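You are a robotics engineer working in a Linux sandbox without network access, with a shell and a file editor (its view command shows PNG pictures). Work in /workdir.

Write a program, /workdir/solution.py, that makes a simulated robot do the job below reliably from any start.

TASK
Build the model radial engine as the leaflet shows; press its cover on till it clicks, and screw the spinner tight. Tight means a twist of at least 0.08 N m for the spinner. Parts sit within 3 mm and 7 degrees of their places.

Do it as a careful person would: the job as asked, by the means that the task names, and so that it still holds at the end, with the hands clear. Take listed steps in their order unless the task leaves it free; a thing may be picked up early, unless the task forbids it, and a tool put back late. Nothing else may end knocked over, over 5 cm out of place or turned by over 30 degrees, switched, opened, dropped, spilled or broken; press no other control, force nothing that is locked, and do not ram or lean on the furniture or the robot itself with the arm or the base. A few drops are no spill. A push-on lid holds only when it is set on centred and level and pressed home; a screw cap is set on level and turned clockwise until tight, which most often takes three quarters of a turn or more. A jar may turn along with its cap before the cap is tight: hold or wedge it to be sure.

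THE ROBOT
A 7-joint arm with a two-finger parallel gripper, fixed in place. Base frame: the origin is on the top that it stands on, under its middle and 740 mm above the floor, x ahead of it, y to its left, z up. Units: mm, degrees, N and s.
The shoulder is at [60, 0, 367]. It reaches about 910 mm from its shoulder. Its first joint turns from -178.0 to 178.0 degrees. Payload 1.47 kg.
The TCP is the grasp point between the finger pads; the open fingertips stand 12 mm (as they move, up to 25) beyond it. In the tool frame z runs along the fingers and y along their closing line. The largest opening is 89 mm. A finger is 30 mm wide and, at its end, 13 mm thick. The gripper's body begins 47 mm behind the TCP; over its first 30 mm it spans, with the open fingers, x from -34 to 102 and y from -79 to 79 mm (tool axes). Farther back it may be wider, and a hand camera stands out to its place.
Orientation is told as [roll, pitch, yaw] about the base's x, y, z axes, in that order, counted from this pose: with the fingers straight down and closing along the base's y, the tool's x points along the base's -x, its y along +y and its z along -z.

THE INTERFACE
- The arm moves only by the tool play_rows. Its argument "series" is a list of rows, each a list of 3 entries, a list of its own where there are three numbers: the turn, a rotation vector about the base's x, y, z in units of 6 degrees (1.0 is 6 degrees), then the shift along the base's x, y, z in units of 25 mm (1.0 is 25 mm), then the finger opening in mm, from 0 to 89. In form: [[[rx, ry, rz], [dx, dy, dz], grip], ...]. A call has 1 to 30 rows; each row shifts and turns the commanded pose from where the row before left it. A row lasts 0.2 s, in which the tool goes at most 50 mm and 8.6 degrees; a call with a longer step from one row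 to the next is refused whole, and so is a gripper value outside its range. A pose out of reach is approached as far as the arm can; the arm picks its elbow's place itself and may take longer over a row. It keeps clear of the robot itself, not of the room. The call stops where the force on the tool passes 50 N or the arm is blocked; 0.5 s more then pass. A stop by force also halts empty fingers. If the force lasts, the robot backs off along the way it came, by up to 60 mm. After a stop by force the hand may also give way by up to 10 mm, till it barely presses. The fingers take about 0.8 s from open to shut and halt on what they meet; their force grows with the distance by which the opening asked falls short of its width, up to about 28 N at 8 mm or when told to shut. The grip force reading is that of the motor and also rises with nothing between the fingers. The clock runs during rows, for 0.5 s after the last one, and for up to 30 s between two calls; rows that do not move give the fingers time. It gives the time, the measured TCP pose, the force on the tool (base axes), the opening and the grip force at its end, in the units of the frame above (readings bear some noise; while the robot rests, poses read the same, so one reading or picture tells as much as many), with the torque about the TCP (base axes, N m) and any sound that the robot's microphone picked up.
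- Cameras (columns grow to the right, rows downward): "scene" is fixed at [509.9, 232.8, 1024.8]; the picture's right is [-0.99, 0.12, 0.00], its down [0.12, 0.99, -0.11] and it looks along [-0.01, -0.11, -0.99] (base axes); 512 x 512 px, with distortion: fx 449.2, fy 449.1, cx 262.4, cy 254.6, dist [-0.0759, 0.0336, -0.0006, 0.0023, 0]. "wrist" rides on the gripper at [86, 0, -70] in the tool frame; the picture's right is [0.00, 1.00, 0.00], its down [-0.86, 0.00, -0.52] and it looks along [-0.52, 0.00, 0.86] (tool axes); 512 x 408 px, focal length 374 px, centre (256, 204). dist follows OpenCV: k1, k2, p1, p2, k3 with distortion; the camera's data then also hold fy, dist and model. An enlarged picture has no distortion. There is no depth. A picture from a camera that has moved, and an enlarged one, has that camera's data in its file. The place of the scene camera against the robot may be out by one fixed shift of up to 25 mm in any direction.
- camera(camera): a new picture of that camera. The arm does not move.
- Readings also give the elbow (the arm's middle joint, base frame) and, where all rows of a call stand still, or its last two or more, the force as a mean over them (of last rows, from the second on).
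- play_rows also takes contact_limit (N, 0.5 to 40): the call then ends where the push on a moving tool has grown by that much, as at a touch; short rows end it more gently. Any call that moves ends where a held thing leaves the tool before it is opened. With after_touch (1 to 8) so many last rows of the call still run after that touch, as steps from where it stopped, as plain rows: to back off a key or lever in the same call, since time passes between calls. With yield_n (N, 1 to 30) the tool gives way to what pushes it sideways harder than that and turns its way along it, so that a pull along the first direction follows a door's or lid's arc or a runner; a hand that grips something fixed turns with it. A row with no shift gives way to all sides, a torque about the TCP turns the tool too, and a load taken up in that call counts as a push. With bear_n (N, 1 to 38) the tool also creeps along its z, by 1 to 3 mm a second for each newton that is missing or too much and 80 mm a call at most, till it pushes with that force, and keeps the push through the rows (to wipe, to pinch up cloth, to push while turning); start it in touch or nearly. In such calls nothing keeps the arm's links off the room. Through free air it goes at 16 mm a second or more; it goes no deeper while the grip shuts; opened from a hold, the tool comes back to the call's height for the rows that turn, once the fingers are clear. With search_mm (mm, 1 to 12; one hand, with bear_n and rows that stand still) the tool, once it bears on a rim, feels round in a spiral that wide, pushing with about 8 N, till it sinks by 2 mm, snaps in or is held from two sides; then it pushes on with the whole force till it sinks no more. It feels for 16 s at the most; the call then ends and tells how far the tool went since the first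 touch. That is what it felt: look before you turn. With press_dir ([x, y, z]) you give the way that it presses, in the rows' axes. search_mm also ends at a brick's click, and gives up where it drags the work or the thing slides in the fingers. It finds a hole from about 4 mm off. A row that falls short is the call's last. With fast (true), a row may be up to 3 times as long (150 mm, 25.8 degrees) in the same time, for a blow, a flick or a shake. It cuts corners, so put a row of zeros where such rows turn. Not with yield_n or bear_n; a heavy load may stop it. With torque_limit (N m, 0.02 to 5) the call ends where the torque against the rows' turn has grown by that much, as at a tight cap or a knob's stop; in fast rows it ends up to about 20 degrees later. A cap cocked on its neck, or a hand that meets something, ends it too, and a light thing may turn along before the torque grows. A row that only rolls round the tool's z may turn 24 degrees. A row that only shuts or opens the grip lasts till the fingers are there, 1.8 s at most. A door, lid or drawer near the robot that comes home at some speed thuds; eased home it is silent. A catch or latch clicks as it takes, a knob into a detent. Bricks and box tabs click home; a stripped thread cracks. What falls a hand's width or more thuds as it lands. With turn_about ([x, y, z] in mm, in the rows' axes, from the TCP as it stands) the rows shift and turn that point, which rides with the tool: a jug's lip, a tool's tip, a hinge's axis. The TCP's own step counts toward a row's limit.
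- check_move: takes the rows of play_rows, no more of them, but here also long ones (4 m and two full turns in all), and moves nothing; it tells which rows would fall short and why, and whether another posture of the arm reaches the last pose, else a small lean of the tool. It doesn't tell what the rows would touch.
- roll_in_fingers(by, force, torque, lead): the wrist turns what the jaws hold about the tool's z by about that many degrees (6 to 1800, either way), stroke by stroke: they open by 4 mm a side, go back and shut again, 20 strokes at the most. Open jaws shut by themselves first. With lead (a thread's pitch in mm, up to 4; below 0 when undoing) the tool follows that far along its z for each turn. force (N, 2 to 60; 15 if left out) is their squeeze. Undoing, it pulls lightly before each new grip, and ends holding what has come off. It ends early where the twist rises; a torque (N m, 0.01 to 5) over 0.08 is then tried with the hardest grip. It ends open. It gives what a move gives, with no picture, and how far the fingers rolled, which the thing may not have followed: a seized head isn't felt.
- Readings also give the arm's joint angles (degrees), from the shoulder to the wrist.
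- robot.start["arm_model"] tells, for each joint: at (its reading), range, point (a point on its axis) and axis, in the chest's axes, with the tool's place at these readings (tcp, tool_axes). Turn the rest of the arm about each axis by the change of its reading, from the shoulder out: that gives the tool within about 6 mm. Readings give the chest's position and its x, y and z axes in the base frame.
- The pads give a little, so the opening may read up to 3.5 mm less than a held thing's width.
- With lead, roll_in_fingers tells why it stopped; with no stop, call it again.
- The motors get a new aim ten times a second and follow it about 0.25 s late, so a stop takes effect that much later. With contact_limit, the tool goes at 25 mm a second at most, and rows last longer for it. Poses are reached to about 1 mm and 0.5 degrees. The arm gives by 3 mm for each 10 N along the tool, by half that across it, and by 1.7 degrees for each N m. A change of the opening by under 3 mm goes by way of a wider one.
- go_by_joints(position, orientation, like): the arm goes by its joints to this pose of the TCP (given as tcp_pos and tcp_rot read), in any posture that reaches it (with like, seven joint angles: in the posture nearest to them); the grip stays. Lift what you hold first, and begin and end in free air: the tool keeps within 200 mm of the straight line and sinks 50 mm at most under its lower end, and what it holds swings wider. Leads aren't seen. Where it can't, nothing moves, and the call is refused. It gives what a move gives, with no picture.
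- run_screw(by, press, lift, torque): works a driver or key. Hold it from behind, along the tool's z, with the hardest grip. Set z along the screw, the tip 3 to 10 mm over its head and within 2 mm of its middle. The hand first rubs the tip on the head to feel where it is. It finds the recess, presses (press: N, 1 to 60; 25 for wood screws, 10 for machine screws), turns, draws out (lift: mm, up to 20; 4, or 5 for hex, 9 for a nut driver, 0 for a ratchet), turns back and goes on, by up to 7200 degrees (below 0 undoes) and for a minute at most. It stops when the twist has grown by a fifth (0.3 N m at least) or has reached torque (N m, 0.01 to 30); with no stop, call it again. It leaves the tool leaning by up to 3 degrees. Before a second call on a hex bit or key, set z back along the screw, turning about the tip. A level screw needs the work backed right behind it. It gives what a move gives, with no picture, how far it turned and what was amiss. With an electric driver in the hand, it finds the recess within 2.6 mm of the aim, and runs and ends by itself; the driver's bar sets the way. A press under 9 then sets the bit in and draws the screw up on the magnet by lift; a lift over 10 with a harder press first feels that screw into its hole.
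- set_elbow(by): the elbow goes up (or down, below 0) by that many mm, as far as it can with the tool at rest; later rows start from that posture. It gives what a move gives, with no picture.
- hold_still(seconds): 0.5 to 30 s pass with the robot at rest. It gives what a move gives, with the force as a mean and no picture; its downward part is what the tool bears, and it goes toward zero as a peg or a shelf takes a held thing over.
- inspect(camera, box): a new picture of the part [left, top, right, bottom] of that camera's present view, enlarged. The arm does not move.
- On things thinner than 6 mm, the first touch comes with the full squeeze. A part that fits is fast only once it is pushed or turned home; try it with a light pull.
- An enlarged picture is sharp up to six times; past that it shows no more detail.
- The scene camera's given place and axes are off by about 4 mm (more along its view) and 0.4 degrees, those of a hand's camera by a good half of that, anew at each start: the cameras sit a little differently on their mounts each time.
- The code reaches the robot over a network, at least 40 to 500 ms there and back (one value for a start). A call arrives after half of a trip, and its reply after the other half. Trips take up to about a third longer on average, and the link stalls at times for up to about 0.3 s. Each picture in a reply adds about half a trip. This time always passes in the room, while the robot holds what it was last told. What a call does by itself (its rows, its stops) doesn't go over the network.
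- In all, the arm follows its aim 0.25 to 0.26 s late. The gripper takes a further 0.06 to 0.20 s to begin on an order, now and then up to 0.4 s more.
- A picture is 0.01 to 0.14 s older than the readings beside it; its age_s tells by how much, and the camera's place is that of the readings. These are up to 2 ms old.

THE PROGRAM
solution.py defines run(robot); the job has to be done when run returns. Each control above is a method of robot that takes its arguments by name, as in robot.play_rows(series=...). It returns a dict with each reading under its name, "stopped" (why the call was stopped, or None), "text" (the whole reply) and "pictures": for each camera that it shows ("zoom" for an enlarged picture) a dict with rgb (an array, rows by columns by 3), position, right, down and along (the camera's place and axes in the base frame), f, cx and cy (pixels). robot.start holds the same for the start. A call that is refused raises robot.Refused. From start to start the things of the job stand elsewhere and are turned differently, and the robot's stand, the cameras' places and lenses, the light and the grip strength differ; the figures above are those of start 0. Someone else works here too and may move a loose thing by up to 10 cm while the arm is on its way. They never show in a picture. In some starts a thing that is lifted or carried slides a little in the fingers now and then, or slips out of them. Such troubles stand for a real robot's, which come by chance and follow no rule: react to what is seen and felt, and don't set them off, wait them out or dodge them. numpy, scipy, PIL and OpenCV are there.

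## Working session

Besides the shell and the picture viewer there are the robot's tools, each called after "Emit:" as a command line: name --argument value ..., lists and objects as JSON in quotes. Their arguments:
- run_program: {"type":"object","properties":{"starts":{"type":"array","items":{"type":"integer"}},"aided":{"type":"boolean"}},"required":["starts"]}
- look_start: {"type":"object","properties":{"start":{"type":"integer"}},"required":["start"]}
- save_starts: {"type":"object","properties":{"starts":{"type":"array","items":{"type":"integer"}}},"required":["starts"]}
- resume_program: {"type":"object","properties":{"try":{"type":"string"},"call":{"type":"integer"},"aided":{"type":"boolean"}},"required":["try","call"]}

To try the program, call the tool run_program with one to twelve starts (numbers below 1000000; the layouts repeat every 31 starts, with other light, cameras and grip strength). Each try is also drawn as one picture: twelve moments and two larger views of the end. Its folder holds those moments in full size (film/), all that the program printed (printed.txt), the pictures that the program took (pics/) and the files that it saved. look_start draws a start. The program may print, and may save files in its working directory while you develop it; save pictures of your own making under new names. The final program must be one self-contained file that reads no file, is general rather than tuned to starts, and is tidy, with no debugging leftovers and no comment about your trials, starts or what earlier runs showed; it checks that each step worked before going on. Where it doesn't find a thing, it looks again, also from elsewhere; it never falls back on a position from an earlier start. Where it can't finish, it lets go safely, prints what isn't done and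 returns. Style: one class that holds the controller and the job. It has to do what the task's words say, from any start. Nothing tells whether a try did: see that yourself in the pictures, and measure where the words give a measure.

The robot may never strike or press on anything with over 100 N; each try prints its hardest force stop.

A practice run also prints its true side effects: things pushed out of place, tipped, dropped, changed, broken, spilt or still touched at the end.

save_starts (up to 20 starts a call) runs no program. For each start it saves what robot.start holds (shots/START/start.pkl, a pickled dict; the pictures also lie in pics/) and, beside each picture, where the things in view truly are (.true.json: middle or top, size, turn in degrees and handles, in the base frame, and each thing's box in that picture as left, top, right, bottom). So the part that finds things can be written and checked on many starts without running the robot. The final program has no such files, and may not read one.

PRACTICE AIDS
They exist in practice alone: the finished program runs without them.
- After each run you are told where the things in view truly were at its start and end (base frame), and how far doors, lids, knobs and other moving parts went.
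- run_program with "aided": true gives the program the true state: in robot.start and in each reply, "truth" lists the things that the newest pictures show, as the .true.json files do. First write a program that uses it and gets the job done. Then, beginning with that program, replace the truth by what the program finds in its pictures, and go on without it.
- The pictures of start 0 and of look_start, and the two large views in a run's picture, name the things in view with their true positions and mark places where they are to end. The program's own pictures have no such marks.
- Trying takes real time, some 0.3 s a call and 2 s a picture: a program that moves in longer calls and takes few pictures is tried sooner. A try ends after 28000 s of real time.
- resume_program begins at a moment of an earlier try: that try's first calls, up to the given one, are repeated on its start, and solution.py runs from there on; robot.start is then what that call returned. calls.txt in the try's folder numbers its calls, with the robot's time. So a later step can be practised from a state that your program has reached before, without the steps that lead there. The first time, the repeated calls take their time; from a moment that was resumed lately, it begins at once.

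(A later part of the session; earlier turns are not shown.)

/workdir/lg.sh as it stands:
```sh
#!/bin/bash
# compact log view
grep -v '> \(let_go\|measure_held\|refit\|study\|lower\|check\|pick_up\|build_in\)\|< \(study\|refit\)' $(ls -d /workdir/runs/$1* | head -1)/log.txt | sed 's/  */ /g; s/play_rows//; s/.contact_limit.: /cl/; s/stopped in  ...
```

Emit:
run_program --starts '[161,165,170,188,189,190,193,194,195,197,198,199]'

```text
start 161: the program ran to its end; ended at 1452 s after 760 calls; force stops 0; side effects: none; picture: runs/044_start161/film.png
truly, at the start (base frame, mm): exhaust ring middle [642.0, 97.0, 16.0], turned -180.0 degrees; finned cylinder middle [204.0, 115.0, 21.0], turned -42.0 degrees; finned cylinder middle [476.0, 348.0, 21.0], turned 69.0 degrees; finned cylinder middle [390.0, 50.0, 21.0], turned -90.0 degrees; finned cylinder middle [122.0, 318.0, 21.0], turned 126.0 degrees; finned cylinder middle [183.0, 264.0, 21.0], turned -116.0 degrees; finned cylinder middle [192.0, 384.0, 11.0], turned -39.0 degrees; finned cylinder middle [345.0, 116.0, 21.0], turned -10.0 degrees; ignition ring middle [722.0, 277.0, 16.0], turned -90.0 degrees; large gear middle [524.0, 387.0, 5.0], turned -51.0 degrees; small gear middle [277.0, 198.0, 15.0], turned 86.0 degrees; small gear middle [312.0, 157.0, 15.0], turned 160.0 degrees; small gear middle [565.0, 276.0, 15.0], turned 156.0 degrees; gear housing middle [602.0, 344.0, 22.0], turned 101.0 degrees; propeller middle [230.0, 63.0, 16.0], turned -180.0 degrees; hub plate middle [426.0, 85.0, 19.0], turned -180.0 degrees
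truly, at the end (base frame, mm): exhaust ring middle [419.0, 220.0, 32.0], turned -180.0 degrees; finned cylinder middle [459.0, 188.0, 56.0], turned -39.0 degrees; finned cylinder middle [469.0, 231.0, 56.0], turned 13.0 degrees; finned cylinder middle [419.0, 169.0, 56.0], turned -90.0 degrees; finned cylinder middle [442.0, 265.0, 56.0], turned 64.0 degrees; finned cylinder middle [397.0, 265.0, 56.0], turned 116.0 degrees; finned cylinder middle [380.0, 188.0, 56.0], turned -141.0 degrees; finned cylinder middle [370.0, 231.0, 56.0], turned 167.0 degrees; ignition ring middle [419.0, 219.0, 75.0], turned -1.0 degrees; gear housing middle [420.0, 220.0, 88.0], turned 98.0 degrees; propeller middle [419.0, 220.0, 105.0], turned 177.0 degrees; hub plate middle [420.0, 220.0, 112.0], turned -132.0 degrees; crankcase cover middle [420.0, 220.0, 77.0], turned -180.0 degrees; spinner middle [420.0, 220.0, 128.0], turned -34.0 degrees; crankcase middle [420.0, 220.0, 68.0], turned -180.0 degrees; engine kit board middle [420.0, 195.0, 9.0], turned 180.0 degrees
the fingers missed the hub plate; trying again
built 18 robot t 1451.5 real 3111 calls 760

start 165: the program ran to its end; ended at 1277 s after 711 calls; force stops 0; side effects: none; picture: runs/044_start165/film.png
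truly, at the start (base frame, mm): exhaust ring middle [757.0, -23.0, 13.0], turned -93.0 degrees; finned cylinder middle [402.0, 256.0, 21.0], turned 16.0 degrees; finned cylinder middle [183.0, 256.0, 21.0], turned 147.0 degrees; finned cylinder middle [426.0, 9.0, 21.0], turned -112.0 degrees; finned cylinder middle [630.0, 44.0, 21.0], turned -114.0 degrees; finned cylinder middle [289.0, 96.0, 21.0], turned -157.0 degrees; finned cylinder middle [474.0, 284.0, 21.0], turned 31.0 degrees; finned cylinder middle [324.0, 8.0, 21.0], turned 16.0 degrees; ignition ring middle [795.0, 166.0, 13.0], turned -166.0 degrees; large gear middle [399.0, 313.0, 10.0], turned -22.0 degrees; small gear middle [452.0, 338.0, 5.0], turned -46.0 degrees; small gear middle [490.0, 89.0, 15.0], turned -95.0 degrees; small gear middle [351.0, 59.0, 15.0], turned -25.0 degrees; gear housing middle [639.0, 319.0, 18.0], turned -67.0 degrees; propeller middle [174.0, 68.0, 16.0], turned 89.0 degrees; hub plate middle [476.0, 35.0, 19.0], turned 180.0 degrees
truly, at the end (base frame, mm): exhaust ring middle [471.0, 171.0, 32.0], turned 0.0 degrees; finned cylinder middle [448.0, 216.0, 56.0], turned 116.0 degrees; finned cylinder middle [471.0, 120.0, 56.0], turned -90.0 degrees; finned cylinder middle [421.0, 182.0, 56.0], turned 167.0 degrees; finned cylinder middle [431.0, 139.0, 56.0], turned -142.0 degrees; finned cylinder middle [510.0, 139.0, 56.0], turned -39.0 degrees; finned cylinder middle [520.0, 181.0, 56.0], turned 13.0 degrees; finned cylinder middle [493.0, 216.0, 56.0], turned 64.0 degrees; ignition ring middle [471.0, 171.0, 75.0], turned 180.0 degrees; gear housing middle [471.0, 170.0, 88.0], turned -97.0 degrees; propeller middle [471.0, 170.0, 105.0], turned 0.0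 degrees; hub plate middle [471.0, 170.0, 112.0], turned -145.0 degrees; crankcase cover middle [470.0, 170.0, 77.0], turned -180.0 degrees; spinner middle [470.0, 170.0, 128.0], turned 85.0 degrees; crankcase middle [470.0, 170.0, 68.0], turned 180.0 degrees; engine kit board middle [470.0, 145.0, 9.0], turned 180.0 degrees
built 18 robot t 1276.3 real 2616 calls 711

start 170: the program ran to its end; ended at 1429 s after 737 calls; force stops 0; side effects: none; picture: runs/044_start170/film.png
truly, at the start (base frame, mm): exhaust ring middle [732.0, 83.0, 16.0], turned 3.0 degrees; finned cylinder middle [663.0, 268.0, 21.0], turned 82.0 degrees; finned cylinder middle [356.0, 96.0, 21.0], turned -41.0 degrees; finned cylinder middle [317.0, 241.0, 21.0], turned 75.0 degrees; finned cylinder middle [598.0, 37.0, 21.0], turned -98.0 degrees; finned cylinder middle [231.0, 331.0, 11.0], turned -17.0 degrees; finned cylinder middle [379.0, 321.0, 11.0], turned -17.0 degrees; finned cylinder middle [297.0, 343.0, 11.0], turned 4.0 degrees; ignition ring middle [828.0, 243.0, 14.0], turned 98.0 degrees; large gear middle [356.0, 157.0, 15.0], turned 177.0 degrees; small gear middle [719.0, -10.0, 15.0], turned 116.0 degrees; small gear middle [606.0, 217.0, 15.0], turned 155.0 degrees; small gear middle [436.0, 156.0, 15.0], turned -36.0 degrees; gear housing middle [735.0, 239.0, 22.0], turned 9.0 degrees; propeller middle [269.0, 75.0, 16.0], turned 78.0 degrees; hub plate middle [526.0, 35.0, 19.0], turned -180.0 degrees
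truly, at the end (base frame, mm): exhaust ring middle [521.0, 170.0, 32.0], turned 0.0 degrees; finned cylinder middle [521.0, 120.0, 56.0], turned -90.0 degrees; finned cylinder middle [471.0, 181.0, 56.0], turned 167.0 degrees; finned cylinder middle [570.0, 182.0, 56.0], turned 13.0 degrees; finned cylinder middle [481.0, 139.0, 56.0], turned -141.0 degrees; finned cylinder middle [560.0, 139.0, 56.0], turned -39.0 degrees; finned cylinder middle [498.0, 216.0, 56.0], turned 116.0 degrees; finned cylinder middle [542.0, 216.0, 56.0], turned 64.0 degrees; ignition ring middle [521.0, 170.0, 75.0], turned 0.0 degrees; gear housing middle [520.0, 170.0, 88.0], turned 26.0 degrees; propeller middle [520.0, 170.0, 105.0], turned 1.0 degrees; hub plate middle [521.0, 171.0, 112.0], turned 108.0 degrees; crankcase cover middle [520.0, 170.0, 77.0], turned 60.0 degrees; spinner middle [520.0, 170.0, 128.0], turned -155.0 degrees; crankcase middle [520.0, 170.0, 68.0], turned -180.0 degrees; engine kit board middle [520.0, 145.0, 9.0], turned 180.0 degrees
the fingers met something at the exhaust ring; trying again
built 18 robot t 1428.8 real 2937 calls 737

start 188: the program ran to its end; ended at 1540 s after 755 calls; force stops 0; side effects: none; picture: runs/044_start188/film.png
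truly, at the start (base frame, mm): exhaust ring middle [692.0, -53.0, 16.0], turned 180.0 degrees; finned cylinder middle [379.0, 3.0, 21.0], turned -67.0 degrees; finned cylinder middle [179.0, 26.0, 21.0], turned 100.0 degrees; finned cylinder middle [356.0, 126.0, 21.0], turned -55.0 degrees; finned cylinder middle [509.0, 188.0, 21.0], turned -65.0 degrees; finned cylinder middle [159.0, 122.0, 17.0], turned 163.0 degrees; finned cylinder middle [307.0, 223.0, 11.0], turned 19.0 degrees; finned cylinder middle [462.0, -146.0, 11.0], turned 8.0 degrees; ignition ring middle [794.0, 65.0, 12.0], turned -80.0 degrees; large gear middle [393.0, 188.0, 15.0], turned 86.0 degrees; small gear middle [670.0, 187.0, 15.0], turned 55.0 degrees; small gear middle [807.0, -27.0, 5.0], turned 170.0 degrees; small gear middle [620.0, 168.0, 15.0], turned -7.0 degrees; gear housing middle [761.0, 196.0, 19.0], turned -38.0 degrees; propeller middle [280.0, -87.0, 16.0], turned 180.0 degrees; hub plate middle [476.0, -65.0, 19.0], turned 180.0 degrees
truly, at the end (base frame, mm): exhaust ring middle [471.0, 70.0, 32.0], turned -180.0 degrees; finned cylinder middle [431.0, 39.0, 56.0], turned -141.0 degrees; finned cylinder middle [510.0, 38.0, 56.0], turned -39.0 degrees; finned cylinder middle [471.0, 20.0, 56.0], turned -90.0 degrees; finned cylinder middle [421.0, 82.0, 56.0], turned 167.0 degrees; finned cylinder middle [448.0, 116.0, 56.0], turned 116.0 degrees; finned cylinder middle [520.0, 82.0, 56.0], turned 13.0 degrees; finned cylinder middle [493.0, 116.0, 56.0], turned 64.0 degrees; ignition ring middle [470.0, 70.0, 75.0], turned 1.0 degrees; gear housing middle [470.0, 70.0, 88.0], turned -33.0 degrees; propeller middle [470.0, 70.0, 105.0], turned 180.0 degrees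; hub plate middle [471.0, 71.0, 112.0], turned -143.0 degrees; crankcase cover middle [470.0, 70.0, 77.0], turned -180.0 degrees; spinner middle [470.0, 70.0, 128.0], turned 24.0 degrees; crankcase middle [470.0, 70.0, 68.0], turned 180.0 degrees; engine kit board middle [470.0, 45.0, 9.0], turned 180.0 degrees
built 18 robot t 1539.4 real 3183 calls 755

start 189: the program ran to its end; ended at 1431 s after 665 calls; force stops 0; side effects: none; picture: runs/044_start189/film.png
truly, at the start (base frame, mm): exhaust ring middle [692.0, -53.0, 16.0], turned -180.0 degrees; finned cylinder middle [574.0, 197.0, 21.0], turned -122.0 degrees; finned cylinder middle [565.0, 69.0, 21.0], turned 71.0 degrees; finned cylinder middle [498.0, 178.0, 21.0], turned -82.0 degrees; finned cylinder middle [247.0, 136.0, 21.0], turned 17.0 degrees; finned cylinder middle [389.0, -94.0, 21.0], turned -11.0 degrees; finned cylinder middle [163.0, 82.0, 19.0], turned -33.0 degrees; finned cylinder middle [256.0, 223.0, 17.0], turned -78.0 degrees; ignition ring middle [702.0, 67.0, 16.0], turned -180.0 degrees; large gear middle [330.0, 54.0, 15.0], turned -40.0 degrees; small gear middle [600.0, 148.0, 15.0], turned -92.0 degrees; small gear middle [293.0, 18.0, 15.0], turned -12.0 degrees; small gear middle [674.0, 222.0, 5.0], turned -129.0 degrees; gear housing middle [753.0, 159.0, 22.0], turned 140.0 degrees; propeller middle [275.0, -41.0, 16.0], turned 178.0 degrees; hub plate middle [476.0, -65.0, 19.0], turned -180.0 degrees
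truly, at the end (base frame, mm): exhaust ring middle [470.0, 69.0, 32.0], turned -179.0 degrees; finned cylinder middle [471.0, 19.0, 56.0], turned -90.0 degrees; finned cylinder middle [520.0, 81.0, 56.0], turned 13.0 degrees; finned cylinder middle [420.0, 81.0, 56.0], turned 167.0 degrees; finned cylinder middle [492.0, 116.0, 56.0], turned 64.0 degrees; finned cylinder middle [510.0, 39.0, 56.0], turned -38.0 degrees; finned cylinder middle [448.0, 116.0, 56.0], turned 116.0 degrees; finned cylinder middle [431.0, 38.0, 56.0], turned -141.0 degrees; ignition ring middle [470.0, 71.0, 75.0], turned 180.0 degrees; gear housing middle [470.0, 70.0, 88.0], turned 142.0 degrees; propeller middle [470.0, 70.0, 105.0], turned -180.0 degrees; hub plate middle [470.0, 70.0, 112.0], turned -151.0 degrees; crankcase cover middle [470.0, 70.0, 77.0], turned -180.0 degrees; spinner middle [470.0, 70.0, 128.0], turned 155.0 degrees; crankcase middle [470.0, 70.0, 68.0], turned -180.0 degrees; engine kit board middle [470.0, 45.0, 9.0], turned 180.0 degrees
built 18 robot t 1429.8 real 2831 calls 665

start 190: the program ran to its end; ended at 1381 s after 737 calls; force stops 0; side effects: none; picture: runs/044_start190/film.png
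truly, at the start (base frame, mm): exhaust ring middle [759.0, 128.0, 16.0], turned 177.0 degrees; finned cylinder middle [564.0, 386.0, 21.0], turned 18.0 degrees; finned cylinder middle [266.0, 431.0, 11.0], turned -35.0 degrees; finned cylinder middle [251.0, 348.0, 21.0], turned 148.0 degrees; finned cylinder middle [172.0, 283.0, 21.0], turned 15.0 degrees; finned cylinder middle [183.0, 202.0, 21.0], turned -93.0 degrees; finned cylinder middle [447.0, 374.0, 21.0], turned -98.0 degrees; finned cylinder middle [342.0, 428.0, 11.0], turned -55.0 degrees; ignition ring middle [702.0, 267.0, 16.0], turned 180.0 degrees; large gear middle [584.0, 198.0, 15.0], turned -135.0 degrees; small gear middle [795.0, 344.0, 5.0], turned 48.0 degrees; small gear middle [386.0, 172.0, 15.0], turned -64.0 degrees; small gear middle [546.0, 204.0, 15.0], turned 166.0 degrees; gear housing middle [676.0, 417.0, 19.0], turned 99.0 degrees; propeller middle [280.0, 113.0, 16.0], turned 180.0 degrees; hub plate middle [476.0, 135.0, 19.0], turned 180.0 degrees
truly, at the end (base frame, mm): exhaust ring middle [471.0, 270.0, 32.0], turned -179.0 degrees; finned cylinder middle [493.0, 316.0, 56.0], turned 64.0 degrees; finned cylinder middle [421.0, 281.0, 56.0], turned 167.0 degrees; finned cylinder middle [448.0, 316.0, 56.0], turned 116.0 degrees; finned cylinder middle [510.0, 238.0, 56.0], turned -39.0 degrees; finned cylinder middle [470.0, 219.0, 56.0], turned -90.0 degrees; finned cylinder middle [430.0, 239.0, 56.0], turned -141.0 degrees; finned cylinder middle [520.0, 282.0, 56.0], turned 13.0 degrees; ignition ring middle [470.0, 270.0, 75.0], turned 180.0 degrees; gear housing middle [470.0, 270.0, 88.0], turned 81.0 degrees; propeller middle [471.0, 270.0, 105.0],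 turned -179.0 degrees; hub plate middle [470.0, 270.0, 112.0], turned 124.0 degrees; crankcase cover middle [470.0, 270.0, 77.0], turned 180.0 degrees; spinner middle [470.0, 270.0, 128.0], turned 63.0 degrees; crankcase middle [470.0, 270.0, 68.0], turned 180.0 degrees; engine kit board middle [470.0, 245.0, 9.0], turned 180.0 degrees
the ignition ring has slid in the fingers; trying again
built 18 robot t 1380.7 real 2990 calls 737

start 193: the program ran to its end; ended at 1538 s after 745 calls; force stops 0; side effects: none; picture: runs/044_start193/film.png
truly, at the start (base frame, mm): exhaust ring middle [682.0, -31.0, 16.0], turned 179.0 degrees; finned cylinder middle [154.0, 76.0, 11.0], turned 78.0 degrees; finned cylinder middle [334.0, 112.0, 21.0], turned -180.0 degrees; finned cylinder middle [615.0, 158.0, 21.0], turned 91.0 degrees; finned cylinder middle [368.0, -33.0, 21.0], turned -117.0 degrees; finned cylinder middle [332.0, 186.0, 21.0], turned -168.0 degrees; finned cylinder middle [150.0, 198.0, 11.0], turned -94.0 degrees; finned cylinder middle [177.0, -24.0, 21.0], turned 157.0 degrees; ignition ring middle [454.0, 209.0, 15.0], turned -51.0 degrees; large gear middle [602.0, 235.0, 5.0], turned 174.0 degrees; small gear middle [698.0, -101.0, 15.0], turned -64.0 degrees; small gear middle [810.0, -74.0, 5.0], turned 37.0 degrees; small gear middle [584.0, 114.0, 15.0], turned -87.0 degrees; gear housing middle [670.0, 163.0, 22.0], turned 180.0 degrees; propeller middle [280.0, -87.0, 16.0], turned 180.0 degrees; hub plate middle [476.0, -65.0, 19.0], turned 180.0 degrees
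truly, at the end (base frame, mm): exhaust ring middle [471.0, 70.0, 32.0], turned -180.0 degrees; finned cylinder middle [510.0, 38.0, 56.0], turned -39.0 degrees; finned cylinder middle [431.0, 38.0, 56.0], turned -141.0 degrees; finned cylinder middle [421.0, 81.0, 56.0], turned 167.0 degrees; finned cylinder middle [471.0, 19.0, 56.0], turned -90.0 degrees; finned cylinder middle [448.0, 115.0, 56.0], turned 116.0 degrees; finned cylinder middle [520.0, 81.0, 56.0], turned 13.0 degrees; finned cylinder middle [492.0, 115.0, 56.0], turned 64.0 degrees; ignition ring middle [470.0, 70.0, 75.0], turned 1.0 degrees; gear housing middle [470.0, 70.0, 88.0], turned 178.0 degrees; propeller middle [470.0, 69.0, 105.0], turned -179.0 degrees; hub plate middle [471.0, 69.0, 112.0], turned -135.0 degrees; crankcase cover middle [470.0, 70.0, 77.0], turned -60.0 degrees; spinner middle [470.0, 70.0, 128.0], turned 84.0 degrees; crankcase middle [470.0, 70.0, 68.0], turned 180.0 degrees; engine kit board middle [470.0, 45.0, 9.0], turned 180.0 degrees
the cylinder is not where it was; trying again
built 18 robot t 1537.0 real 3053 calls 745

start 194: the program ran to its end; ended at 1160 s after 675 calls; force stops 0; side effects: none; picture: runs/044_start194/film.png
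truly, at the start (base frame, mm): exhaust ring middle [727.0, 27.0, 16.0], turned 6.0 degrees; finned cylinder middle [569.0, 111.0, 21.0], turned -3.0 degrees; finned cylinder middle [353.0, 74.0, 21.0], turned -79.0 degrees; finned cylinder middle [418.0, 64.0, 21.0], turned 148.0 degrees; finned cylinder middle [252.0, 140.0, 21.0], turned -176.0 degrees; finned cylinder middle [196.0, 90.0, 21.0], turned -95.0 degrees; finned cylinder middle [264.0, 69.0, 21.0], turned -42.0 degrees; ignition ring middle [755.0, 178.0, 16.0], turned 44.0 degrees; large gear middle [730.0, 336.0, 5.0], turned 41.0 degrees; small gear middle [593.0, 204.0, 15.0], turned 102.0 degrees; small gear middle [612.0, 303.0, 15.0], turned 153.0 degrees; small gear middle [379.0, 324.0, 5.0], turned 148.0 degrees; gear housing middle [486.0, 298.0, 22.0], turned -134.0 degrees; propeller middle [280.0, 13.0, 16.0], turned -180.0 degrees; hub plate middle [476.0, 35.0, 19.0], turned -180.0 degrees; crankcase cover middle [545.0, 22.0, 21.0], turned 75.0 degrees
truly, at the end (base frame, mm): exhaust ring middle [470.0, 169.0, 32.0], turned 0.0 degrees; finned cylinder middle [431.0, 138.0, 56.0], turned -141.0 degrees; finned cylinder middle [520.0, 182.0, 56.0], turned 13.0 degrees; finned cylinder middle [470.0, 119.0, 56.0], turned -90.0 degrees; finned cylinder middle [421.0, 182.0, 56.0], turned 167.0 degrees; finned cylinder middle [448.0, 216.0, 56.0], turned 116.0 degrees; finned cylinder middle [510.0, 139.0, 56.0], turned -39.0 degrees; finned cylinder middle [492.0, 216.0, 56.0], turned 64.0 degrees; ignition ring middle [470.0, 170.0, 75.0], turned 0.0 degrees; gear housing middle [470.0, 170.0, 88.0], turned -149.0 degrees; propeller middle [471.0, 170.0, 105.0], turned 180.0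 degrees; hub plate middle [471.0, 170.0, 112.0], turned -137.0 degrees; crankcase cover middle [470.0, 170.0, 77.0], turned 60.0 degrees; spinner middle [470.0, 170.0, 128.0], turned 86.0 degrees; crankcase middle [470.0, 170.0, 68.0], turned -180.0 degrees; engine kit board middle [470.0, 145.0, 9.0], turned 180.0 degrees
it found no way there; nothing moved; trying again
built 18 robot t 1159.6 real 2379 calls 675

start 195: the program ran to its end; ended at 1614 s after 507 calls; force stops 0; side effects: none; picture: runs/044_start195/film.png
truly, at the start (base frame, mm): exhaust ring middle [758.0, -23.0, 13.0], turned -81.0 degrees; finned cylinder middle [158.0, 322.0, 11.0], turned 56.0 degrees; finned cylinder middle [157.0, 239.0, 17.0], turned 137.0 degrees; finned cylinder middle [205.0, 181.0, 21.0], turned 1.0 degrees; finned cylinder middle [336.0, 295.0, 21.0], turned 27.0 degrees; finned cylinder middle [288.0, 161.0, 21.0], turned 138.0 degrees; finned cylinder middle [176.0, 107.0, 21.0], turned -86.0 degrees; finned cylinder middle [238.0, 65.0, 21.0], turned 162.0 degrees; ignition ring middle [482.0, 284.0, 16.0], turned 5.0 degrees; large gear middle [573.0, 279.0, 15.0], turned 96.0 degrees; small gear middle [658.0, 148.0, 15.0], turned -39.0 degrees; small gear middle [366.0, 106.0, 15.0], turned 61.0 degrees; small gear middle [750.0, 261.0, 15.0], turned 142.0 degrees; gear housing middle [754.0, 102.0, 22.0], turned 112.0 degrees; propeller middle [280.0, 13.0, 16.0], turned -180.0 degrees; hub plate middle [476.0, 35.0, 19.0], turned -180.0 degrees
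truly, at the end (base frame, mm): exhaust ring middle [465.0, 161.0, 51.0], turned 176.0 degrees; finned cylinder middle [148.0, 332.0, 11.0], turned 17.0 degrees; finned cylinder middle [79.0, 255.0, 11.0], turned 119.0 degrees; finned cylinder middle [144.0, 190.0, 21.0], turned 1.0 degrees; finned cylinder middle [276.0, 303.0, 21.0], turned 26.0 degrees; finned cylinder middle [228.0, 170.0, 21.0], turned 135.0 degrees; finned cylinder middle [118.0, 116.0, 21.0], turned -80.0 degrees; finned cylinder middle [176.0, 74.0, 21.0], turned 162.0 degrees; ignition ring middle [423.0, 290.0, 16.0], turned 4.0 degrees; large gear middle [516.0, 285.0, 15.0], turned 95.0 degrees; small gear middle [302.0, 114.0, 15.0], turned 61.0 degrees; small gear middle [691.0, 265.0, 15.0], turned 142.0 degrees; gear housing middle [695.0, 107.0, 22.0], turned 113.0 degrees; propeller middle [221.0, 21.0, 16.0], turned 180.0 degrees; hub plate middle [411.0, 42.0, 19.0], turned 180.0 degrees; crankcase cover middle [498.0, 39.0, 21.0], turned 180.0 degrees
the exhaust ring is not in the fingers; trying again
the arm was stopped (stopped in row 7: the force on the tool changed by as much as was asked; the commanded pose now lies on the row's line, as far along as the tool got); trying again
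the arm was stopped (stopped in row 5: the force on the tool changed by as much as was asked; the commanded pose now lies on the row's line, as far along as the tool got); trying again
the fingers met something at the exhaust ring; trying again
the arm was stopped (stopped in row 5: the force on the tool changed by as much as was asked; the commanded pose now lies on the row's line, as far along as the tool got); trying again
the arm was stopped (stopped in row 8: the force on the tool changed by as much as was asked; the commanded pose now lies on the row's line, as far along as the tool got); trying again
the fingers met something at the exhaust ring; trying again
the arm was stopped (stopped in row 5: the force on the tool changed by as much as was asked; the commanded pose now lies on the row's line, as far along as the tool got); trying again
the arm was stopped (stopped in row 4: the force on the tool changed by as much as was asked; the commanded pose now lies on the row's line, as far along as the tool got); trying again
the arm was stopped (stopped in row 5: the force on the tool changed by as much as was asked; the commanded pose now lies on the row's line, as far along as the tool got); trying again
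the arm was stopped (stopped in row 19: the force on the tool changed by as much as was asked; the commanded pose now lies on the row's line, as far along as the tool got); trying again
the fingers met something at the exhaust ring; trying again
the cylinder is not where it was; trying again
the arm was stopped (stopped in row 6: the force on the tool changed by as much as was asked; the commanded pose now lies on the row's line, as far along as the tool got); trying again
the arm was stopped (stopped in row 5: the force on the tool changed by as much as was asked; the commanded pose now lies on the row's line, as far along as the tool got); trying again
e "solution.py", line 1906, in fetch
    raise RuntimeError(f"the {name} could not be built in")
RuntimeError: the exhaust ring could not be built in

built 0 robot t 1613.2 real 3306 calls 507

start 197: the program ran to its end; ended at 1182 s after 645 calls; force stops 0; side effects: none; picture: runs/044_start197/film.png
truly, at the start (base frame, mm): exhaust ring middle [381.0, -597.0, 16.0], turned 135.0 degrees; finned cylinder middle [240.0, -404.0, 21.0], turned 144.0 degrees; finned cylinder middle [119.0, -393.0, 21.0], turned 130.0 degrees; finned cylinder middle [61.0, -293.0, 21.0], turned -113.0 degrees; finned cylinder middle [413.0, -494.0, 21.0], turned -103.0 degrees; finned cylinder middle [17.0, -238.0, 21.0], turned 122.0 degrees; finned cylinder middle [235.0, -144.0, 21.0], turned -53.0 degrees; finned cylinder middle [104.0, -202.0, 21.0], turned 173.0 degrees; ignition ring middle [517.0, -563.0, 16.0], turned 53.0 degrees; large gear middle [415.0, -404.0, 15.0], turned -94.0 degrees; small gear middle [621.0, -424.0, 5.0], turned -176.0 degrees; small gear middle [276.0, -229.0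, 15.0], turned -167.0 degrees; small gear middle [188.0, -307.0, 15.0], turned 71.0 degrees; gear housing middle [530.0, -384.0, 22.0], turned 63.0 degrees; propeller middle [358.0, -246.0, 16.0], turned -40.0 degrees; hub plate middle [220.0, -453.0, 19.0], turned 135.0 degrees
truly, at the end (base frame, mm): exhaust ring middle [311.0, -354.0, 32.0], turned 135.0 degrees; finned cylinder middle [283.0, -311.0, 56.0], turned 122.0 degrees; finned cylinder middle [275.0, -390.0, 56.0], turned -135.0 degrees; finned cylinder middle [316.0, -404.0, 56.0], turned -84.0 degrees; finned cylinder middle [354.0, -381.0, 56.0], turned -32.0 degrees; finned cylinder middle [260.0, -348.0, 56.0], turned 174.0 degrees; finned cylinder middle [359.0, -337.0, 56.0], turned 19.0 degrees; finned cylinder middle [327.0, -306.0, 56.0], turned 71.0 degrees; ignition ring middle [310.0, -353.0, 75.0], turned 135.0 degrees; gear housing middle [311.0, -353.0, 88.0], turned 31.0 degrees; propeller middle [311.0, -354.0, 105.0], turned -45.0 degrees; hub plate middle [311.0, -354.0, 112.0], turned -143.0 degrees; crankcase cover middle [311.0, -354.0, 77.0], turned 135.0 degrees; spinner middle [311.0, -354.0, 128.0], turned 138.0 degrees; crankcase middle [311.0, -354.0, 68.0], turned 135.0 degrees; engine kit board middle [294.0, -371.0, 9.0], turned 135.0 degrees
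built 18 robot t 1180.9 real 2436 calls 645

start 198: the simulator could not run this start; take another

start 199: the program ran to its end; ended at 1423 s after 738 calls; force stops 0; side effects: none; picture: runs/044_start199/film.png
truly, at the start (base frame, mm): exhaust ring middle [822.0, 41.0, 16.0], turned -173.0 degrees; finned cylinder middle [535.0, 321.0, 11.0], turned -173.0 degrees; finned cylinder middle [311.0, 189.0, 21.0], turned -170.0 degrees; finned cylinder middle [359.0, 321.0, 17.0], turned -81.0 degrees; finned cylinder middle [477.0, 34.0, 21.0], turned 77.0 degrees; finned cylinder middle [279.0, 311.0, 19.0], turned -63.0 degrees; finned cylinder middle [442.0, 300.0, 21.0], turned -103.0 degrees; finned cylinder middle [185.0, 259.0, 11.0], turned -84.0 degrees; ignition ring middle [841.0, 226.0, 13.0], turned 11.0 degrees; large gear middle [384.0, 261.0, 15.0], turned -40.0 degrees; small gear middle [622.0, 325.0, 5.0], turned -101.0 degrees; small gear middle [779.0, 124.0, 15.0], turned -167.0 degrees; small gear middle [607.0, 188.0, 15.0], turned -142.0 degrees; gear housing middle [708.0, 298.0, 22.0], turned -8.0 degrees; propeller middle [377.0, 62.0, 16.0], turned 56.0 degrees; hub plate middle [526.0, 35.0, 19.0], turned -180.0 degrees
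truly, at the end (base frame, mm): exhaust ring middle [520.0, 169.0, 32.0], turned -180.0 degrees; finned cylinder middle [498.0, 216.0, 56.0], turned 116.0 degrees; finned cylinder middle [521.0, 119.0, 56.0], turned -90.0 degrees; finned cylinder middle [481.0, 139.0, 56.0], turned -141.0 degrees; finned cylinder middle [570.0, 181.0, 56.0], turned 13.0 degrees; finned cylinder middle [471.0, 181.0, 56.0], turned 167.0 degrees; finned cylinder middle [543.0, 216.0, 56.0], turned 64.0 degrees; finned cylinder middle [560.0, 139.0, 56.0], turned -39.0 degrees; ignition ring middle [521.0, 170.0, 75.0], turned 0.0 degrees; gear housing middle [521.0, 170.0, 88.0], turned -9.0 degrees; propeller middle [520.0, 170.0, 105.0], turned 1.0 degrees; hub plate middle [521.0, 170.0, 112.0], turned -152.0 degrees; crankcase cover middle [521.0, 170.0, 77.0], turned 60.0 degrees; spinner middle [521.0, 170.0, 128.0], turned 127.0 degrees; crankcase middle [521.0, 170.0, 68.0], turned 180.0 degrees; engine kit board middle [520.0, 145.0, 9.0], turned 180.0 degrees
built 18 robot t 1422.7 real 3099 calls 738
```

```bash
cd /workdir && ./lg.sh 044_start195 230 | head -150
```

```text
[0 0.0] > find_engine
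[1 0.0] > set_posture 
[4 11.9] go_by_joints 0 | p [422.9, 138.4, 339.2] F [0.1, -0.8, -0.3] w 88.8 
[6 13.6] > measure_case 0
[19 33.1] < measure_case 0.429914405769029
[25 45.6] fit refit_engine 2 d [0.16 -0.27 -0.01] [-0. -0. 0.06] m 0.42
[25 45.6] [469.88 170.17 9.99] yaw -89.9 tilt 0.0 [-2.14 -1.8 -1.37 -0.01 -0.21 -0.]
[25 45.6] > survey
[37 57.8] exhau 758,-23 t6 m58; ignit 482,284 t0 m56; prope 280,13 t1 m75; housi 754,102 t1 m54; spinn 230,304 t2 m80; cover 559,32 t0 m63; cylin 287,162 t6 m38; cylin 239,65 t1 m37; cylin 205,182 t4 m32; cylin 335,295 t6 m32; cyl
[37 57.8] > roll_call
[37 57.8] > fetch exhaust ring
[43 89.0] locate exhaust ring [757.88 -22.72 7.43] yaw 98.7 tilt 6.4 m 0.56 off [-0.6 0.63 0.84] sunk -0.36 green 0.0
[43 89.0] plan plan exhaust ring seat cost 2.0 (1.7) w14.0 o11 [690. 3. 40. -4. 2. 276.] [506. 20. 52. 3. 9. 160.] tcp [66.6 -0. 25.6] t0.7
[46 97.6] fit go_in 1 d [0.05 0.5 -0.06] [0.23 0. 0.06] m 0.42
[46 97.6] fit go_in 3 d [-0. 0.03 -0.12] [-0.18 0.12 0.03] m 0.52
[49 105.6]  2 {} | p [749.5, 40.0, 39.2] F [0.4, 0.7, 0.2] w 14.0 mean force: [-0.13, -0.15, -0.03]
[50 108.3] picked w 14.0 [-9 69 30 52 -35 68 -81]
[53 113.5] hfit [-0.61 -0.11 1.14] [0.08 0.5 0.] 0.06 [7, 12]
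[54 113.5] fit refit_engine 1 d [-0.15 -0.08 0.] [-0. -0. -0.22] m 0.05
[56 118.4]  22 {cl6} | stopped in row 6: the held thing left th p [535.6, 171.9, 89.0] F [-0.5, -0.1, -0.4] w 3.0 
[56 118.4] < lower_onto 38.17804241050344
[57 120.1] !! measure_held RuntimeError('the exhaust ring is not in the fingers') w 3.0 [536.7, 170.4, 99.3]
[57 120.1] !! build_in RuntimeError('the exhaust ring is not in the fingers') w 3.0 [536.7, 170.4, 99.3]
[57 120.1] > recover
[58 121.2] > survey
[70 133.6] ignit 424,290 t0 m58; prope 221,20 t0 m74; housi 696,106 t2 m61; spinn 168,312 t1 m62; cover 498,38 t1 m61; cylin 228,169 t2 m37; cylin 275,304 t6 m35; cylin 176,73 t1 m36; cylin 135,345 t91 m10; cylin 398,191 t87 m14; 
[70 133.6] > search_engine exhaust ring
[76 166.3] fit refit_engine 2 d [0.32 -0.61 0.] [0. -0. 0.59] m 0.08
[76 166.3] fit refit_engine 2 d [0.69 -0.04 -0.] [0. -0. -0.23] m 0.08
[76 166.3] fit refit_engine 2 d [0.19 0.42 -0.] [-0. 0. 0.06] m 0.08
[76 166.3] NOTE lumps exhaust ring [array([-12., -7., 48.])] [110069, 119309]
[82 177.7] best tumbled [461.72 161.85 45.4] yaw -3.9 tilt 31.3 0.58
[82 177.7] NOTE stranded [-8.38 -7.56 19.41] yaw -4.4 tilt 31.3 [0.58] False 1.0
[82 177.7] plan plan exhaust ring seat cost 2.5 (2.3) w14.0 o11 [393. 24. 102. 14. 16. 330.] [506. 20. 52. 3. 9. 161.] tcp [66.6 -0. 25.6] t1.4
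[85 212.1] fit go_in 1 d [0.48 0.25 -0.04] [-0.12 -0.55 -0.02] m 0.43
[85 212.1] fit go_in 3 d [0.01 0. 0.01] [-0.04 -0.01 -0.05] m 0.55
[86 215.1]  9 {cl6} | STOP7 p [429.7, 159.8, 135.4] F [0.5, 0.0, 0.7] w 24.9 
[86 215.1] !! pick_up RuntimeError("the arm was stopped (STOP7 changed by as much as was asked; the commanded pose now lies on the row's line, as far along as the tool got)") w 24.9 [429.7, 159.8, 135.4]
[86 215.1] > recover
[87 216.7] > survey
[87 216.7] > set_posture 
[90 225.1] go_by_joints 0 | p [342.0, 223.1, 339.6] F [0.8, 0.2, 0.4] w 88.5 
[102 235.4] ignit 424,290 t1 m56; prope 221,20 t0 m72; housi 696,106 t0 m60; spinn 167,312 t1 m72; cover 498,38 t0 m61; cylin 228,169 t4 m37; cylin 275,303 t5 m33; cylin 177,73 t2 m36; cylin 89,260 t95 m34; cylin 153,320 t96 m26; 
[102 235.4] > search_engine exhaust ring
[108 268.1] fit refit_engine 2 d [-0.3 0.2 -0.] [-0. -0. -0.06] m 0.08
[108 268.1] fit refit_engine 2 d [0.47 0.24 -0.] [-0. -0. -0.37] m 0.08
[108 268.1] fit refit_engine 2 d [0.66 0.24 -0.] [-0. -0. 1.38] m 0.08
[108 268.1] NOTE lumps exhaust ring [array([-12., -7., 48.])] [111713, 123340]
[114 278.9] best tumbled [461.55 161.94 45.28] yaw -3.7 tilt 31.3 0.57
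[114 278.9] NOTE stranded [-8.26 -7.68 19.29] yaw -4.1 tilt 31.3 [0.57] False 1.0
[114 278.9] plan plan exhaust ring seat cost 2.5 (2.3) w14.0 o11 [393. 24. 101. 14. 16. 330.] [506. 20. 52. 3. 9. 161.] tcp [66.6 -0. 25.6] t0.6
[114 278.9] plan plan exhaust ring seat cost 2.7 (2.1) w14.0 o11 [390. 25. 103. 9. 7. 329.] [509. 20. 51. 7. 19. 161.] tcp [70.3 -0. 25.1] t0.6
[117 310.7] fit go_in 1 d [0.57 0.08 -0.03] [-0.18 -0.64 -0.14] m 0.42
[117 310.7] fit go_in 3 d [0.04 0.02 0.06] [-0.01 -0.05 -0.05] m 0.52
[118 313.3]  9 {cl6} | STOP5 p [421.1, 159.9, 147.5] F [0.5, -0.2, 0.4] w 25.2 
[118 313.3] !! pick_up RuntimeError("the arm was stopped (STOP5 changed by as much as was asked; the commanded pose now lies on the row's line, as far along as the tool got)") w 25.2 [421.1, 159.9, 147.5]
[118 313.3] > recover
[119 314.8] > survey
[131 330.1] ignit 424,291 t0 m63; prope 221,21 t0 m75; housi 696,106 t1 m61; spinn 164,318 t2 m66; cover 498,38 t0 m65; cylin 229,169 t2 m38; cylin 176,73 t4 m39; cylin 276,303 t3 m37; cylin 287,-76 t94 m16; cylin 413,202 t87 m13;
[131 330.1] > search_engine exhaust ring
[137 367.3] fit refit_engine 2 d [0.27 -0.4 0.] [0. -0. -0.06] m 0.08
[137 367.3] fit refit_engine 2 d [0.67 -0.2 -0.] [0. 0. 0.52] m 0.09
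[137 367.3] fit refit_engine 2 d [0.58 0.42 0.] [-0. -0. -0.62] m 0.08
[137 367.3] NOTE lumps exhaust ring [array([-12., -7., 48.])] [109489, 118674]
[143 379.3] best tumbled [461.65 161.87 45.32] yaw 176.1 tilt 31.3 0.58
[143 379.3] NOTE stranded [8.41 7.35 19.33] yaw -4.2 tilt 31.3 [0.58] False 1.0
[143 379.3] plan plan exhaust ring seat cost 2.5 (2.3) w14.0 o11 [393. 24. 101. 14. 16. 330.] [506. 20. 52. 3. 9. 161.] tcp [66.6 -0. 25.6] t2.7
[143 379.3] plan plan exhaust ring seat cost 2.7 (2.0) w14.0 o11 [390. 25. 103. 9. 7. 329.] [509. 19. 51. 7. 19. 161.] tcp [70.3 -0. 25.1] t2.7
[143 379.3] plan plan exhaust ring seat cost 2.8 (2.5) w14.0 o11 [393. 24. 103. 14. 16. 330.] [506. 20. 53. 3. 9. 161.] tcp [66.8 -0. 27.1] t3.0
[143 379.3] plan plan exhaust ring seat cost 2.8 (2.6) w14.0 o11 [390. 25. 103. 14. 16. 330.] [509. 19. 51. 3. 9. 161.] tcp [69.5 -0. 25.1] t3.0
[143 379.3] plan plan exhaust ring seat cost 3.0 (2.3) w14.0 o11 [390. 25. 104. 9. 7. 329.] [510. 19. 53. 7. 19. 161.] tcp [70.9 -0. 26.5] t3.1
[143 379.3] plan plan exhaust ring seat cost 3.0 (2.3) w14.0 o11 [387. 25. 104. 9. 7. 329.] [512. 19. 50. 7. 19. 161.] tcp [73.2 -0. 24.1] t3.1
[143 379.3] plan plan exhaust ring seat cost 3.0 (2.8) w14.0 o11 [394. 24. 104. 14. 16. 330.] [506. 20. 55. 3. 9. 161.] tcp [67.1 -0. 28.6] t3.1
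[143 379.3] plan plan exhaust ring seat cost 3.1 (1.8) w14.0 o11 [390. 25. 101. 9. 7. 329.] [509. 19. 50. 7. 19. 161.] tcp [69.8 -0. 23.7] t3.4
[143 379.3] plan plan exhaust ring seat cost 3.1 (2.8) w14.0 o11 [391. 25. 104. 14. 16. 330.] [509. 19. 53. 3. 9. 161.] tcp [69.8 -0. 26.6] t3.4
[143 379.3] plan plan exhaust ring seat cost 3.2 (3.1) w14.0 o11 [397. 24. 102. 19. 25. 331.] [503. 20. 55. -0. -0. 161.] tcp [63. -0. 28.5] t3.5
[143 379.3] > set_posture 
[146 416.9] go_by_joints 0 | p [457.8, 154.0, 339.9] F [0.0, -0.3, 0.6] w 25.5 
[149 419.9] fit go_in 1 d [-0.2 0.31 -0.05] [0.12 -0.38 -0.21] m 0.45
[149 419.9] fit go_in 3 d [-0.06 -0.02 -0.1] [-0.07 -0.14 -0.04] m 0.52
[151 425.8]  10 {cl6} | STOP3 p [432.0, 161.3, 118.7] F [0.6, 1.1, -0.8] w 25.5 
[151 425.8] !! pick_up RuntimeError('the fingers met something at the exhaust ring') w 25.5 [432.0, 161.3, 118.7]
[151 425.8] > recover
[152 428.9] > survey
[164 444.2] ignit 424,290 t0 m59; prope 221,20 t0 m74; housi 695,106 t2 m63; spinn 168,312 t2 m63; cover 498,38 t1 m62; cylin 228,169 t2 m37; cylin 275,303 t5 m35; cylin 177,73 t2 m36; cylin 144,329 t2 m13; cylin 79,253 t91 m12; h
[164 444.2] > search_engine exhaust ring
[170 482.8] fit refit_engine 2 d [-0.17 0.07 0.] [0. -0. 0.14] m 0.08
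[170 482.8] fit refit_engine 2 d [0.96 0.15 0.] [-0. -0. -0.3] m 0.08
[170 482.8] fit refit_engine 2 d [0.29 -0.52 -0.] [0. -0. 0.61] m 0.09
[170 482.8] NOTE lumps exhaust ring [array([-12., -7., 48.])] [108957, 120682]
[176 494.8] best tumbled [461.53 161.97 45.36] yaw 176.3 tilt 31.4 0.57
[176 494.8] NOTE stranded [8.37 7.31 19.37] yaw -4.2 tilt 31.4 [0.57] False 1.0
[176 494.8] plan plan exhaust ring seat cost 2.5 (2.3) w14.0 o11 [393. 24. 102. 14. 16. 330.] [506. 20. 52. 3. 9. 161.] tcp [66.6 -0. 25.6] t2.5
[176 494.8] plan plan exhaust ring seat cost 2.7 (2.1) w14.0 o11 [390. 25. 103. 9. 7. 329.] [509. 19. 51. 7. 19. 161.] tcp [70.3 -0. 25.1] t2.5
[176 494.8] plan plan exhaust ring seat cost 2.8 (2.5) w14.0 o11 [393. 24. 103. 14. 16. 330.] [506. 20. 53. 3. 9. 161.] tcp [66.8 -0. 27.1] t3.0
[176 494.8] plan plan exhaust ring seat cost 2.8 (2.6) w14.0 o11 [390. 25. 103. 14. 16. 330.] [509. 20. 51. 3. 9. 161.] tcp [69.5 -0. 25.1] t3.0
[176 494.8] plan plan exhaust ring seat cost 3.0 (2.3) w14.0 o11 [390. 25. 104. 9. 7. 329.] [510. 19. 53. 7. 19. 161.] tcp [70.9 -0. 26.5] t3.0
[176 494.8] plan plan exhaust ring seat cost 3.0 (2.4) w14.0 o11 [387. 25. 104. 9. 7. 329.] [512. 19. 50. 6. 19. 161.] tcp [73.2 -0. 24.1] t3.1
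[176 494.8] plan plan exhaust ring seat cost 3.0 (2.8) w14.0 o11 [394. 24. 104. 14. 16. 330.] [506. 20. 55. 3. 9. 161.] tcp [67.1 -0. 28.6] t3.1
[176 494.8] plan plan exhaust ring seat cost 3.1 (1.8) w14.0 o11 [390. 25. 102. 9. 7. 329.] [509. 20. 50. 7. 19. 161.] tcp [69.8 -0. 23.7] t3.5
[176 494.8] plan plan exhaust ring seat cost 3.1 (2.8) w14.0 o11 [391. 25. 104. 14. 16. 330.] [509. 20. 53. 3. 9. 161.] tcp [69.8 -0. 26.6] t3.5
[176 494.8] plan plan exhaust ring seat cost 3.2 (3.1) w14.0 o11 [397. 24. 102. 19. 25. 331.] [502. 20. 55. -0. -0. 161.] tcp [63. -0. 28.5] t3.6
[176 494.8] plan plan exhaust ring seat cost 3.3 (3.2) w14.0 o11 [394. 24. 102. 19. 25. 331.] [505. 20. 53. -0. -0. 161.] tcp [66. -0. 27.] t3.7
[176 494.8] plan plan exhaust ring seat cost 3.3 (2.6) w14.0 o11 [387. 25. 105. 9. 7. 329.] [513. 19. 51. 6. 19. 161.] tcp [73.7 -0. 25.5] t3.7
[176 494.8] plan plan exhaust ring seat cost 3.3 (1.9) w14.0 o11 [386. 25. 104. 4. -1. 329.] [513. 19. 50. 10. 28. 161.] tcp [74.2 -0. 23.8] t3.8
[179 531.2] fit go_in 1 d [0.62 0.06 -0.01] [-0.19 -0.64 -0.06] m 0.36
[179 531.2] fit go_in 3 d [0.05 0.02 0.06] [0.03 -0.1 -0.05] m 0.51
[180 533.8]  9 {cl6} | STOP5 p [410.6, 160.8, 149.7] F [-0.2, 0.1, 0.9] w 25.4 
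[180 533.8] !! pick_up RuntimeError("the arm was stopped (STOP5 changed by as much as was asked; the commanded pose now lies on the row's line, as far along as the tool got)") w 25.4 [410.6, 160.8, 149.7]
[180 533.8] > recover
[181 535.3] > survey
[193 550.8] ignit 424,290 t0 m59; prope 221,20 t0 m74; housi 696,106 t1 m62; spinn 168,312 t1 m62; cover 498,38 t0 m62; cylin 228,169 t2 m37; cylin 275,303 t6 m35; cylin 176,73 t2 m36; cylin 411,159 t91 m19; cylin 398,192 t88 m14;
[193 550.8] > search_engine exhaust ring
[199 583.6] fit refit_engine 2 d [0.03 -0.2 -0.] [0. -0. 0.09] m 0.08
[199 583.6] fit refit_engine 2 d [0.59 -0.53 -0.] [0. -0. 0.59] m 0.08
[199 583.6] fit refit_engine 2 d [0.41 -0.04 -0.] [0. -0. -0.48] m 0.08
[199 583.6] NOTE lumps exhaust ring [array([-12., -7., 48.])] [108707, 118682]
[205 594.4] best tumbled [461.71 161.98 45.25] yaw 176.3 tilt 31.5 0.53
[205 594.4] NOTE stranded [8.23 7.08 19.25] yaw -4.3 tilt 31.5 [0.53] False 1.0
[205 594.4] plan plan exhaust ring seat cost 2.5 (2.3) w14.0 o11 [393. 24. 102. 14. 16. 330.] [506. 20. 52. 3. 9. 161.] tcp [66.6 -0. 25.6] t0.5
[205 594.4] plan plan exhaust ring seat cost 2.7 (2.1) w14.0 o11 [390. 25. 103. 9. 8. 329.] [509. 19. 51. 6. 19. 161.] tcp [70.3 -0. 25.1] t0.5
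[205 594.4] plan plan exhaust ring seat cost 2.8 (2.5) w14.0 o11 [394. 24. 103. 14. 16. 330.] [506. 20. 53. 3. 9. 161.] tcp [66.8 -0. 27.1] t0.6
[205 594.4] plan plan exhaust ring seat cost 2.8 (2.6) w14.0 o11 [391. 25. 103. 14. 16. 330.] [509. 20. 51. 3. 9. 161.] tcp [69.5 -0. 25.1] t0.6
[205 594.4] plan plan exhaust ring seat cost 3.0 (2.3) w14.0 o11 [390. 25. 104. 9. 8. 329.] [510. 19. 53. 6. 19. 161.] tcp [70.9 -0. 26.5] t0.6
[205 594.4] plan plan exhaust ring seat cost 3.0 (2.4) w14.0 o11 [388. 25. 104. 9. 7. 329.] [512. 19. 50. 6. 19. 161.] tcp [73.2 -0. 24.1] t0.6
[205 594.4] plan plan exhaust ring seat cost 3.0 (2.8) w14.0 o11 [394. 24. 104. 14. 16. 330.] [506. 20. 55. 3. 9. 161.] tcp [67.1 -0. 28.6] t0.6
[205 594.4] plan plan exhaust ring seat cost 3.1 (1.8) w14.0 o11 [390. 25. 102. 9. 8. 329.] [509. 19. 50. 6. 19. 161.] tcp [69.8 -0. 23.7] t0.7
[205 594.4] plan plan exhaust ring seat cost 3.1 (2.8) w14.0 o11 [391. 25. 104. 14. 16. 330.] [509. 19. 53. 3. 9. 161.] tcp [69.8 -0. 26.6] t0.7
[205 594.4] plan plan exhaust ring seat cost 3.2 (3.1) w14.0 o11 [397. 24. 102. 19. 25. 331.] [502. 20. 55. 0. -0. 161.] tcp [63. -0. 28.5] t0.7
[205 594.4] plan plan exhaust ring seat cost 3.3 (3.2) w14.0 o11 [394. 24. 102. 19. 25. 331.] [505. 20. 53. 0. -0. 161.] tcp [66. -0. 27.] t0.7
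[205 594.4] plan plan exhaust ring seat cost 3.3 (2.6) w14.0 o11 [388. 25. 105. 9. 7. 329.] [513. 19. 51. 6. 19. 161.] tcp [73.7 -0. 25.5] t0.7
[205 594.4] plan plan exhaust ring seat cost 3.3 (1.9) w14.0 o11 [387. 25. 104. 4. -1. 329.] [513. 19. 50. 10. 28. 161.] tcp [74.2 -0. 23.8] t0.7
[205 594.4] plan plan exhaust ring seat cost 3.3 (3.1) w14.0 o11 [392. 25. 105. 14. 16. 330.] [509. 19. 54. 3. 9. 161.] tcp [70. -0. 28.1] t0.7
[205 594.4] plan plan exhaust ring seat cost 3.3 (2.0) w14.0 o11 [384. 25. 102. 4. -1. 329.] [515. 19. 47. 10. 28. 161.] tcp [76. -0. 21.] t0.7
[205 594.4] plan plan exhaust ring seat cost 3.4 (2.1) w14.0 o11 [387. 25. 102. 9. 7. 329.] [512. 19. 49. 6. 19. 161.] tcp [72.6 -0. 22.7] t0.7
[205 594.4] plan plan exhaust ring seat cost 3.4 (1.4) w14.0 o11 [387. 25. 101. 4. -1. 329.] [512. 19. 47. 10. 28. 161.] tcp [72.7 -0. 21.2] t0.7
[205 594.4] plan plan exhaust ring seat cost 3.4 (3.3) w14.0 o11 [398. 24. 103. 19. 25. 331.] [502. 20. 56. 0. -0. 161.] tcp [63. -0. 30.] t0.8
[205 594.4] plan plan exhaust ring seat cost 3.5 (3.4) w14.0 o11 [395. 24. 104. 19. 25. 331.] [505. 20. 55. 0. -0. 161.] tcp [66. -0. 28.5] t0.8
[205 594.4] plan plan exhaust ring seat cost 3.6 (2.2) w14.0 o11 [384. 25. 104. 4. -1. 329.] [515. 19. 48. 10. 28. 161.] tcp [76.8 -0. 22.3] t0.8
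[205 594.4] plan plan exhaust ring seat cost 3.6 (1.7) w14.0 o11 [387. 25. 102. 4. -1. 329.] [512. 19. 48. 10. 28. 161.] tcp [73.5 -0. 22.5] t0.8
[205 594.4] plan plan exhaust ring seat cost 3.7 (1.7) w14.0 o11 [384. 25. 101. 4. -1. 329.] [514. 19. 46. 10. 28. 161.] tcp [75.3 -0. 19.7] t0.8
[205 594.4] plan plan exhaust ring seat cost 3.8 (3.7) w14.0 o11 [395. 24. 105. 19. 25. 331.] [505. 20. 56. 0. -0. 161.] tcp [66. -0. 30.] t0.8
[205 594.4] plan plan exhaust ring seat cost 4.4 (4.4) w14.0 o11 [396. 24. 101. 19. 25. 331.] [502. 20. 53. 0. -0. 161.] tcp [63. -0. 27.] t3.3
[205 594.4] plan plan exhaust ring seat cost 4.7 (1.0) w14.0 o11 [393. 24. 102. 14. 16. 150.] [506. 20. 52. 3. 9. 341.] tcp [66.6 0. 25.6] t3.3
[205 594.4] > set_posture 
[208 626.6] go_by_joints 0 | p [434.0, 158.1, 340.0] F [-0.2, 1.3, -0.7] w 24.8 
[211 629.6] fit go_in 1 d [-0.29 0.38 0.27] [-0.12 -0.01 -0.58] m 0.65
[211 629.6] fit go_in 3 d [0.18 0.22 0.55] [0.31 0.06 -0.25] m 0.53
[212 632.8]  8 {cl6} | STOP8 p [429.8, 161.2, 127.9] F [1.0, -0.2, -0.9] w 24.8 
[212 632.8] !! pick_up RuntimeError("the arm was stopped (STOP8 changed by as much as was asked; the commanded pose now lies on the row's line, as far along as the tool got)") w 24.8 [429.8, 161.2, 127.9]
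```

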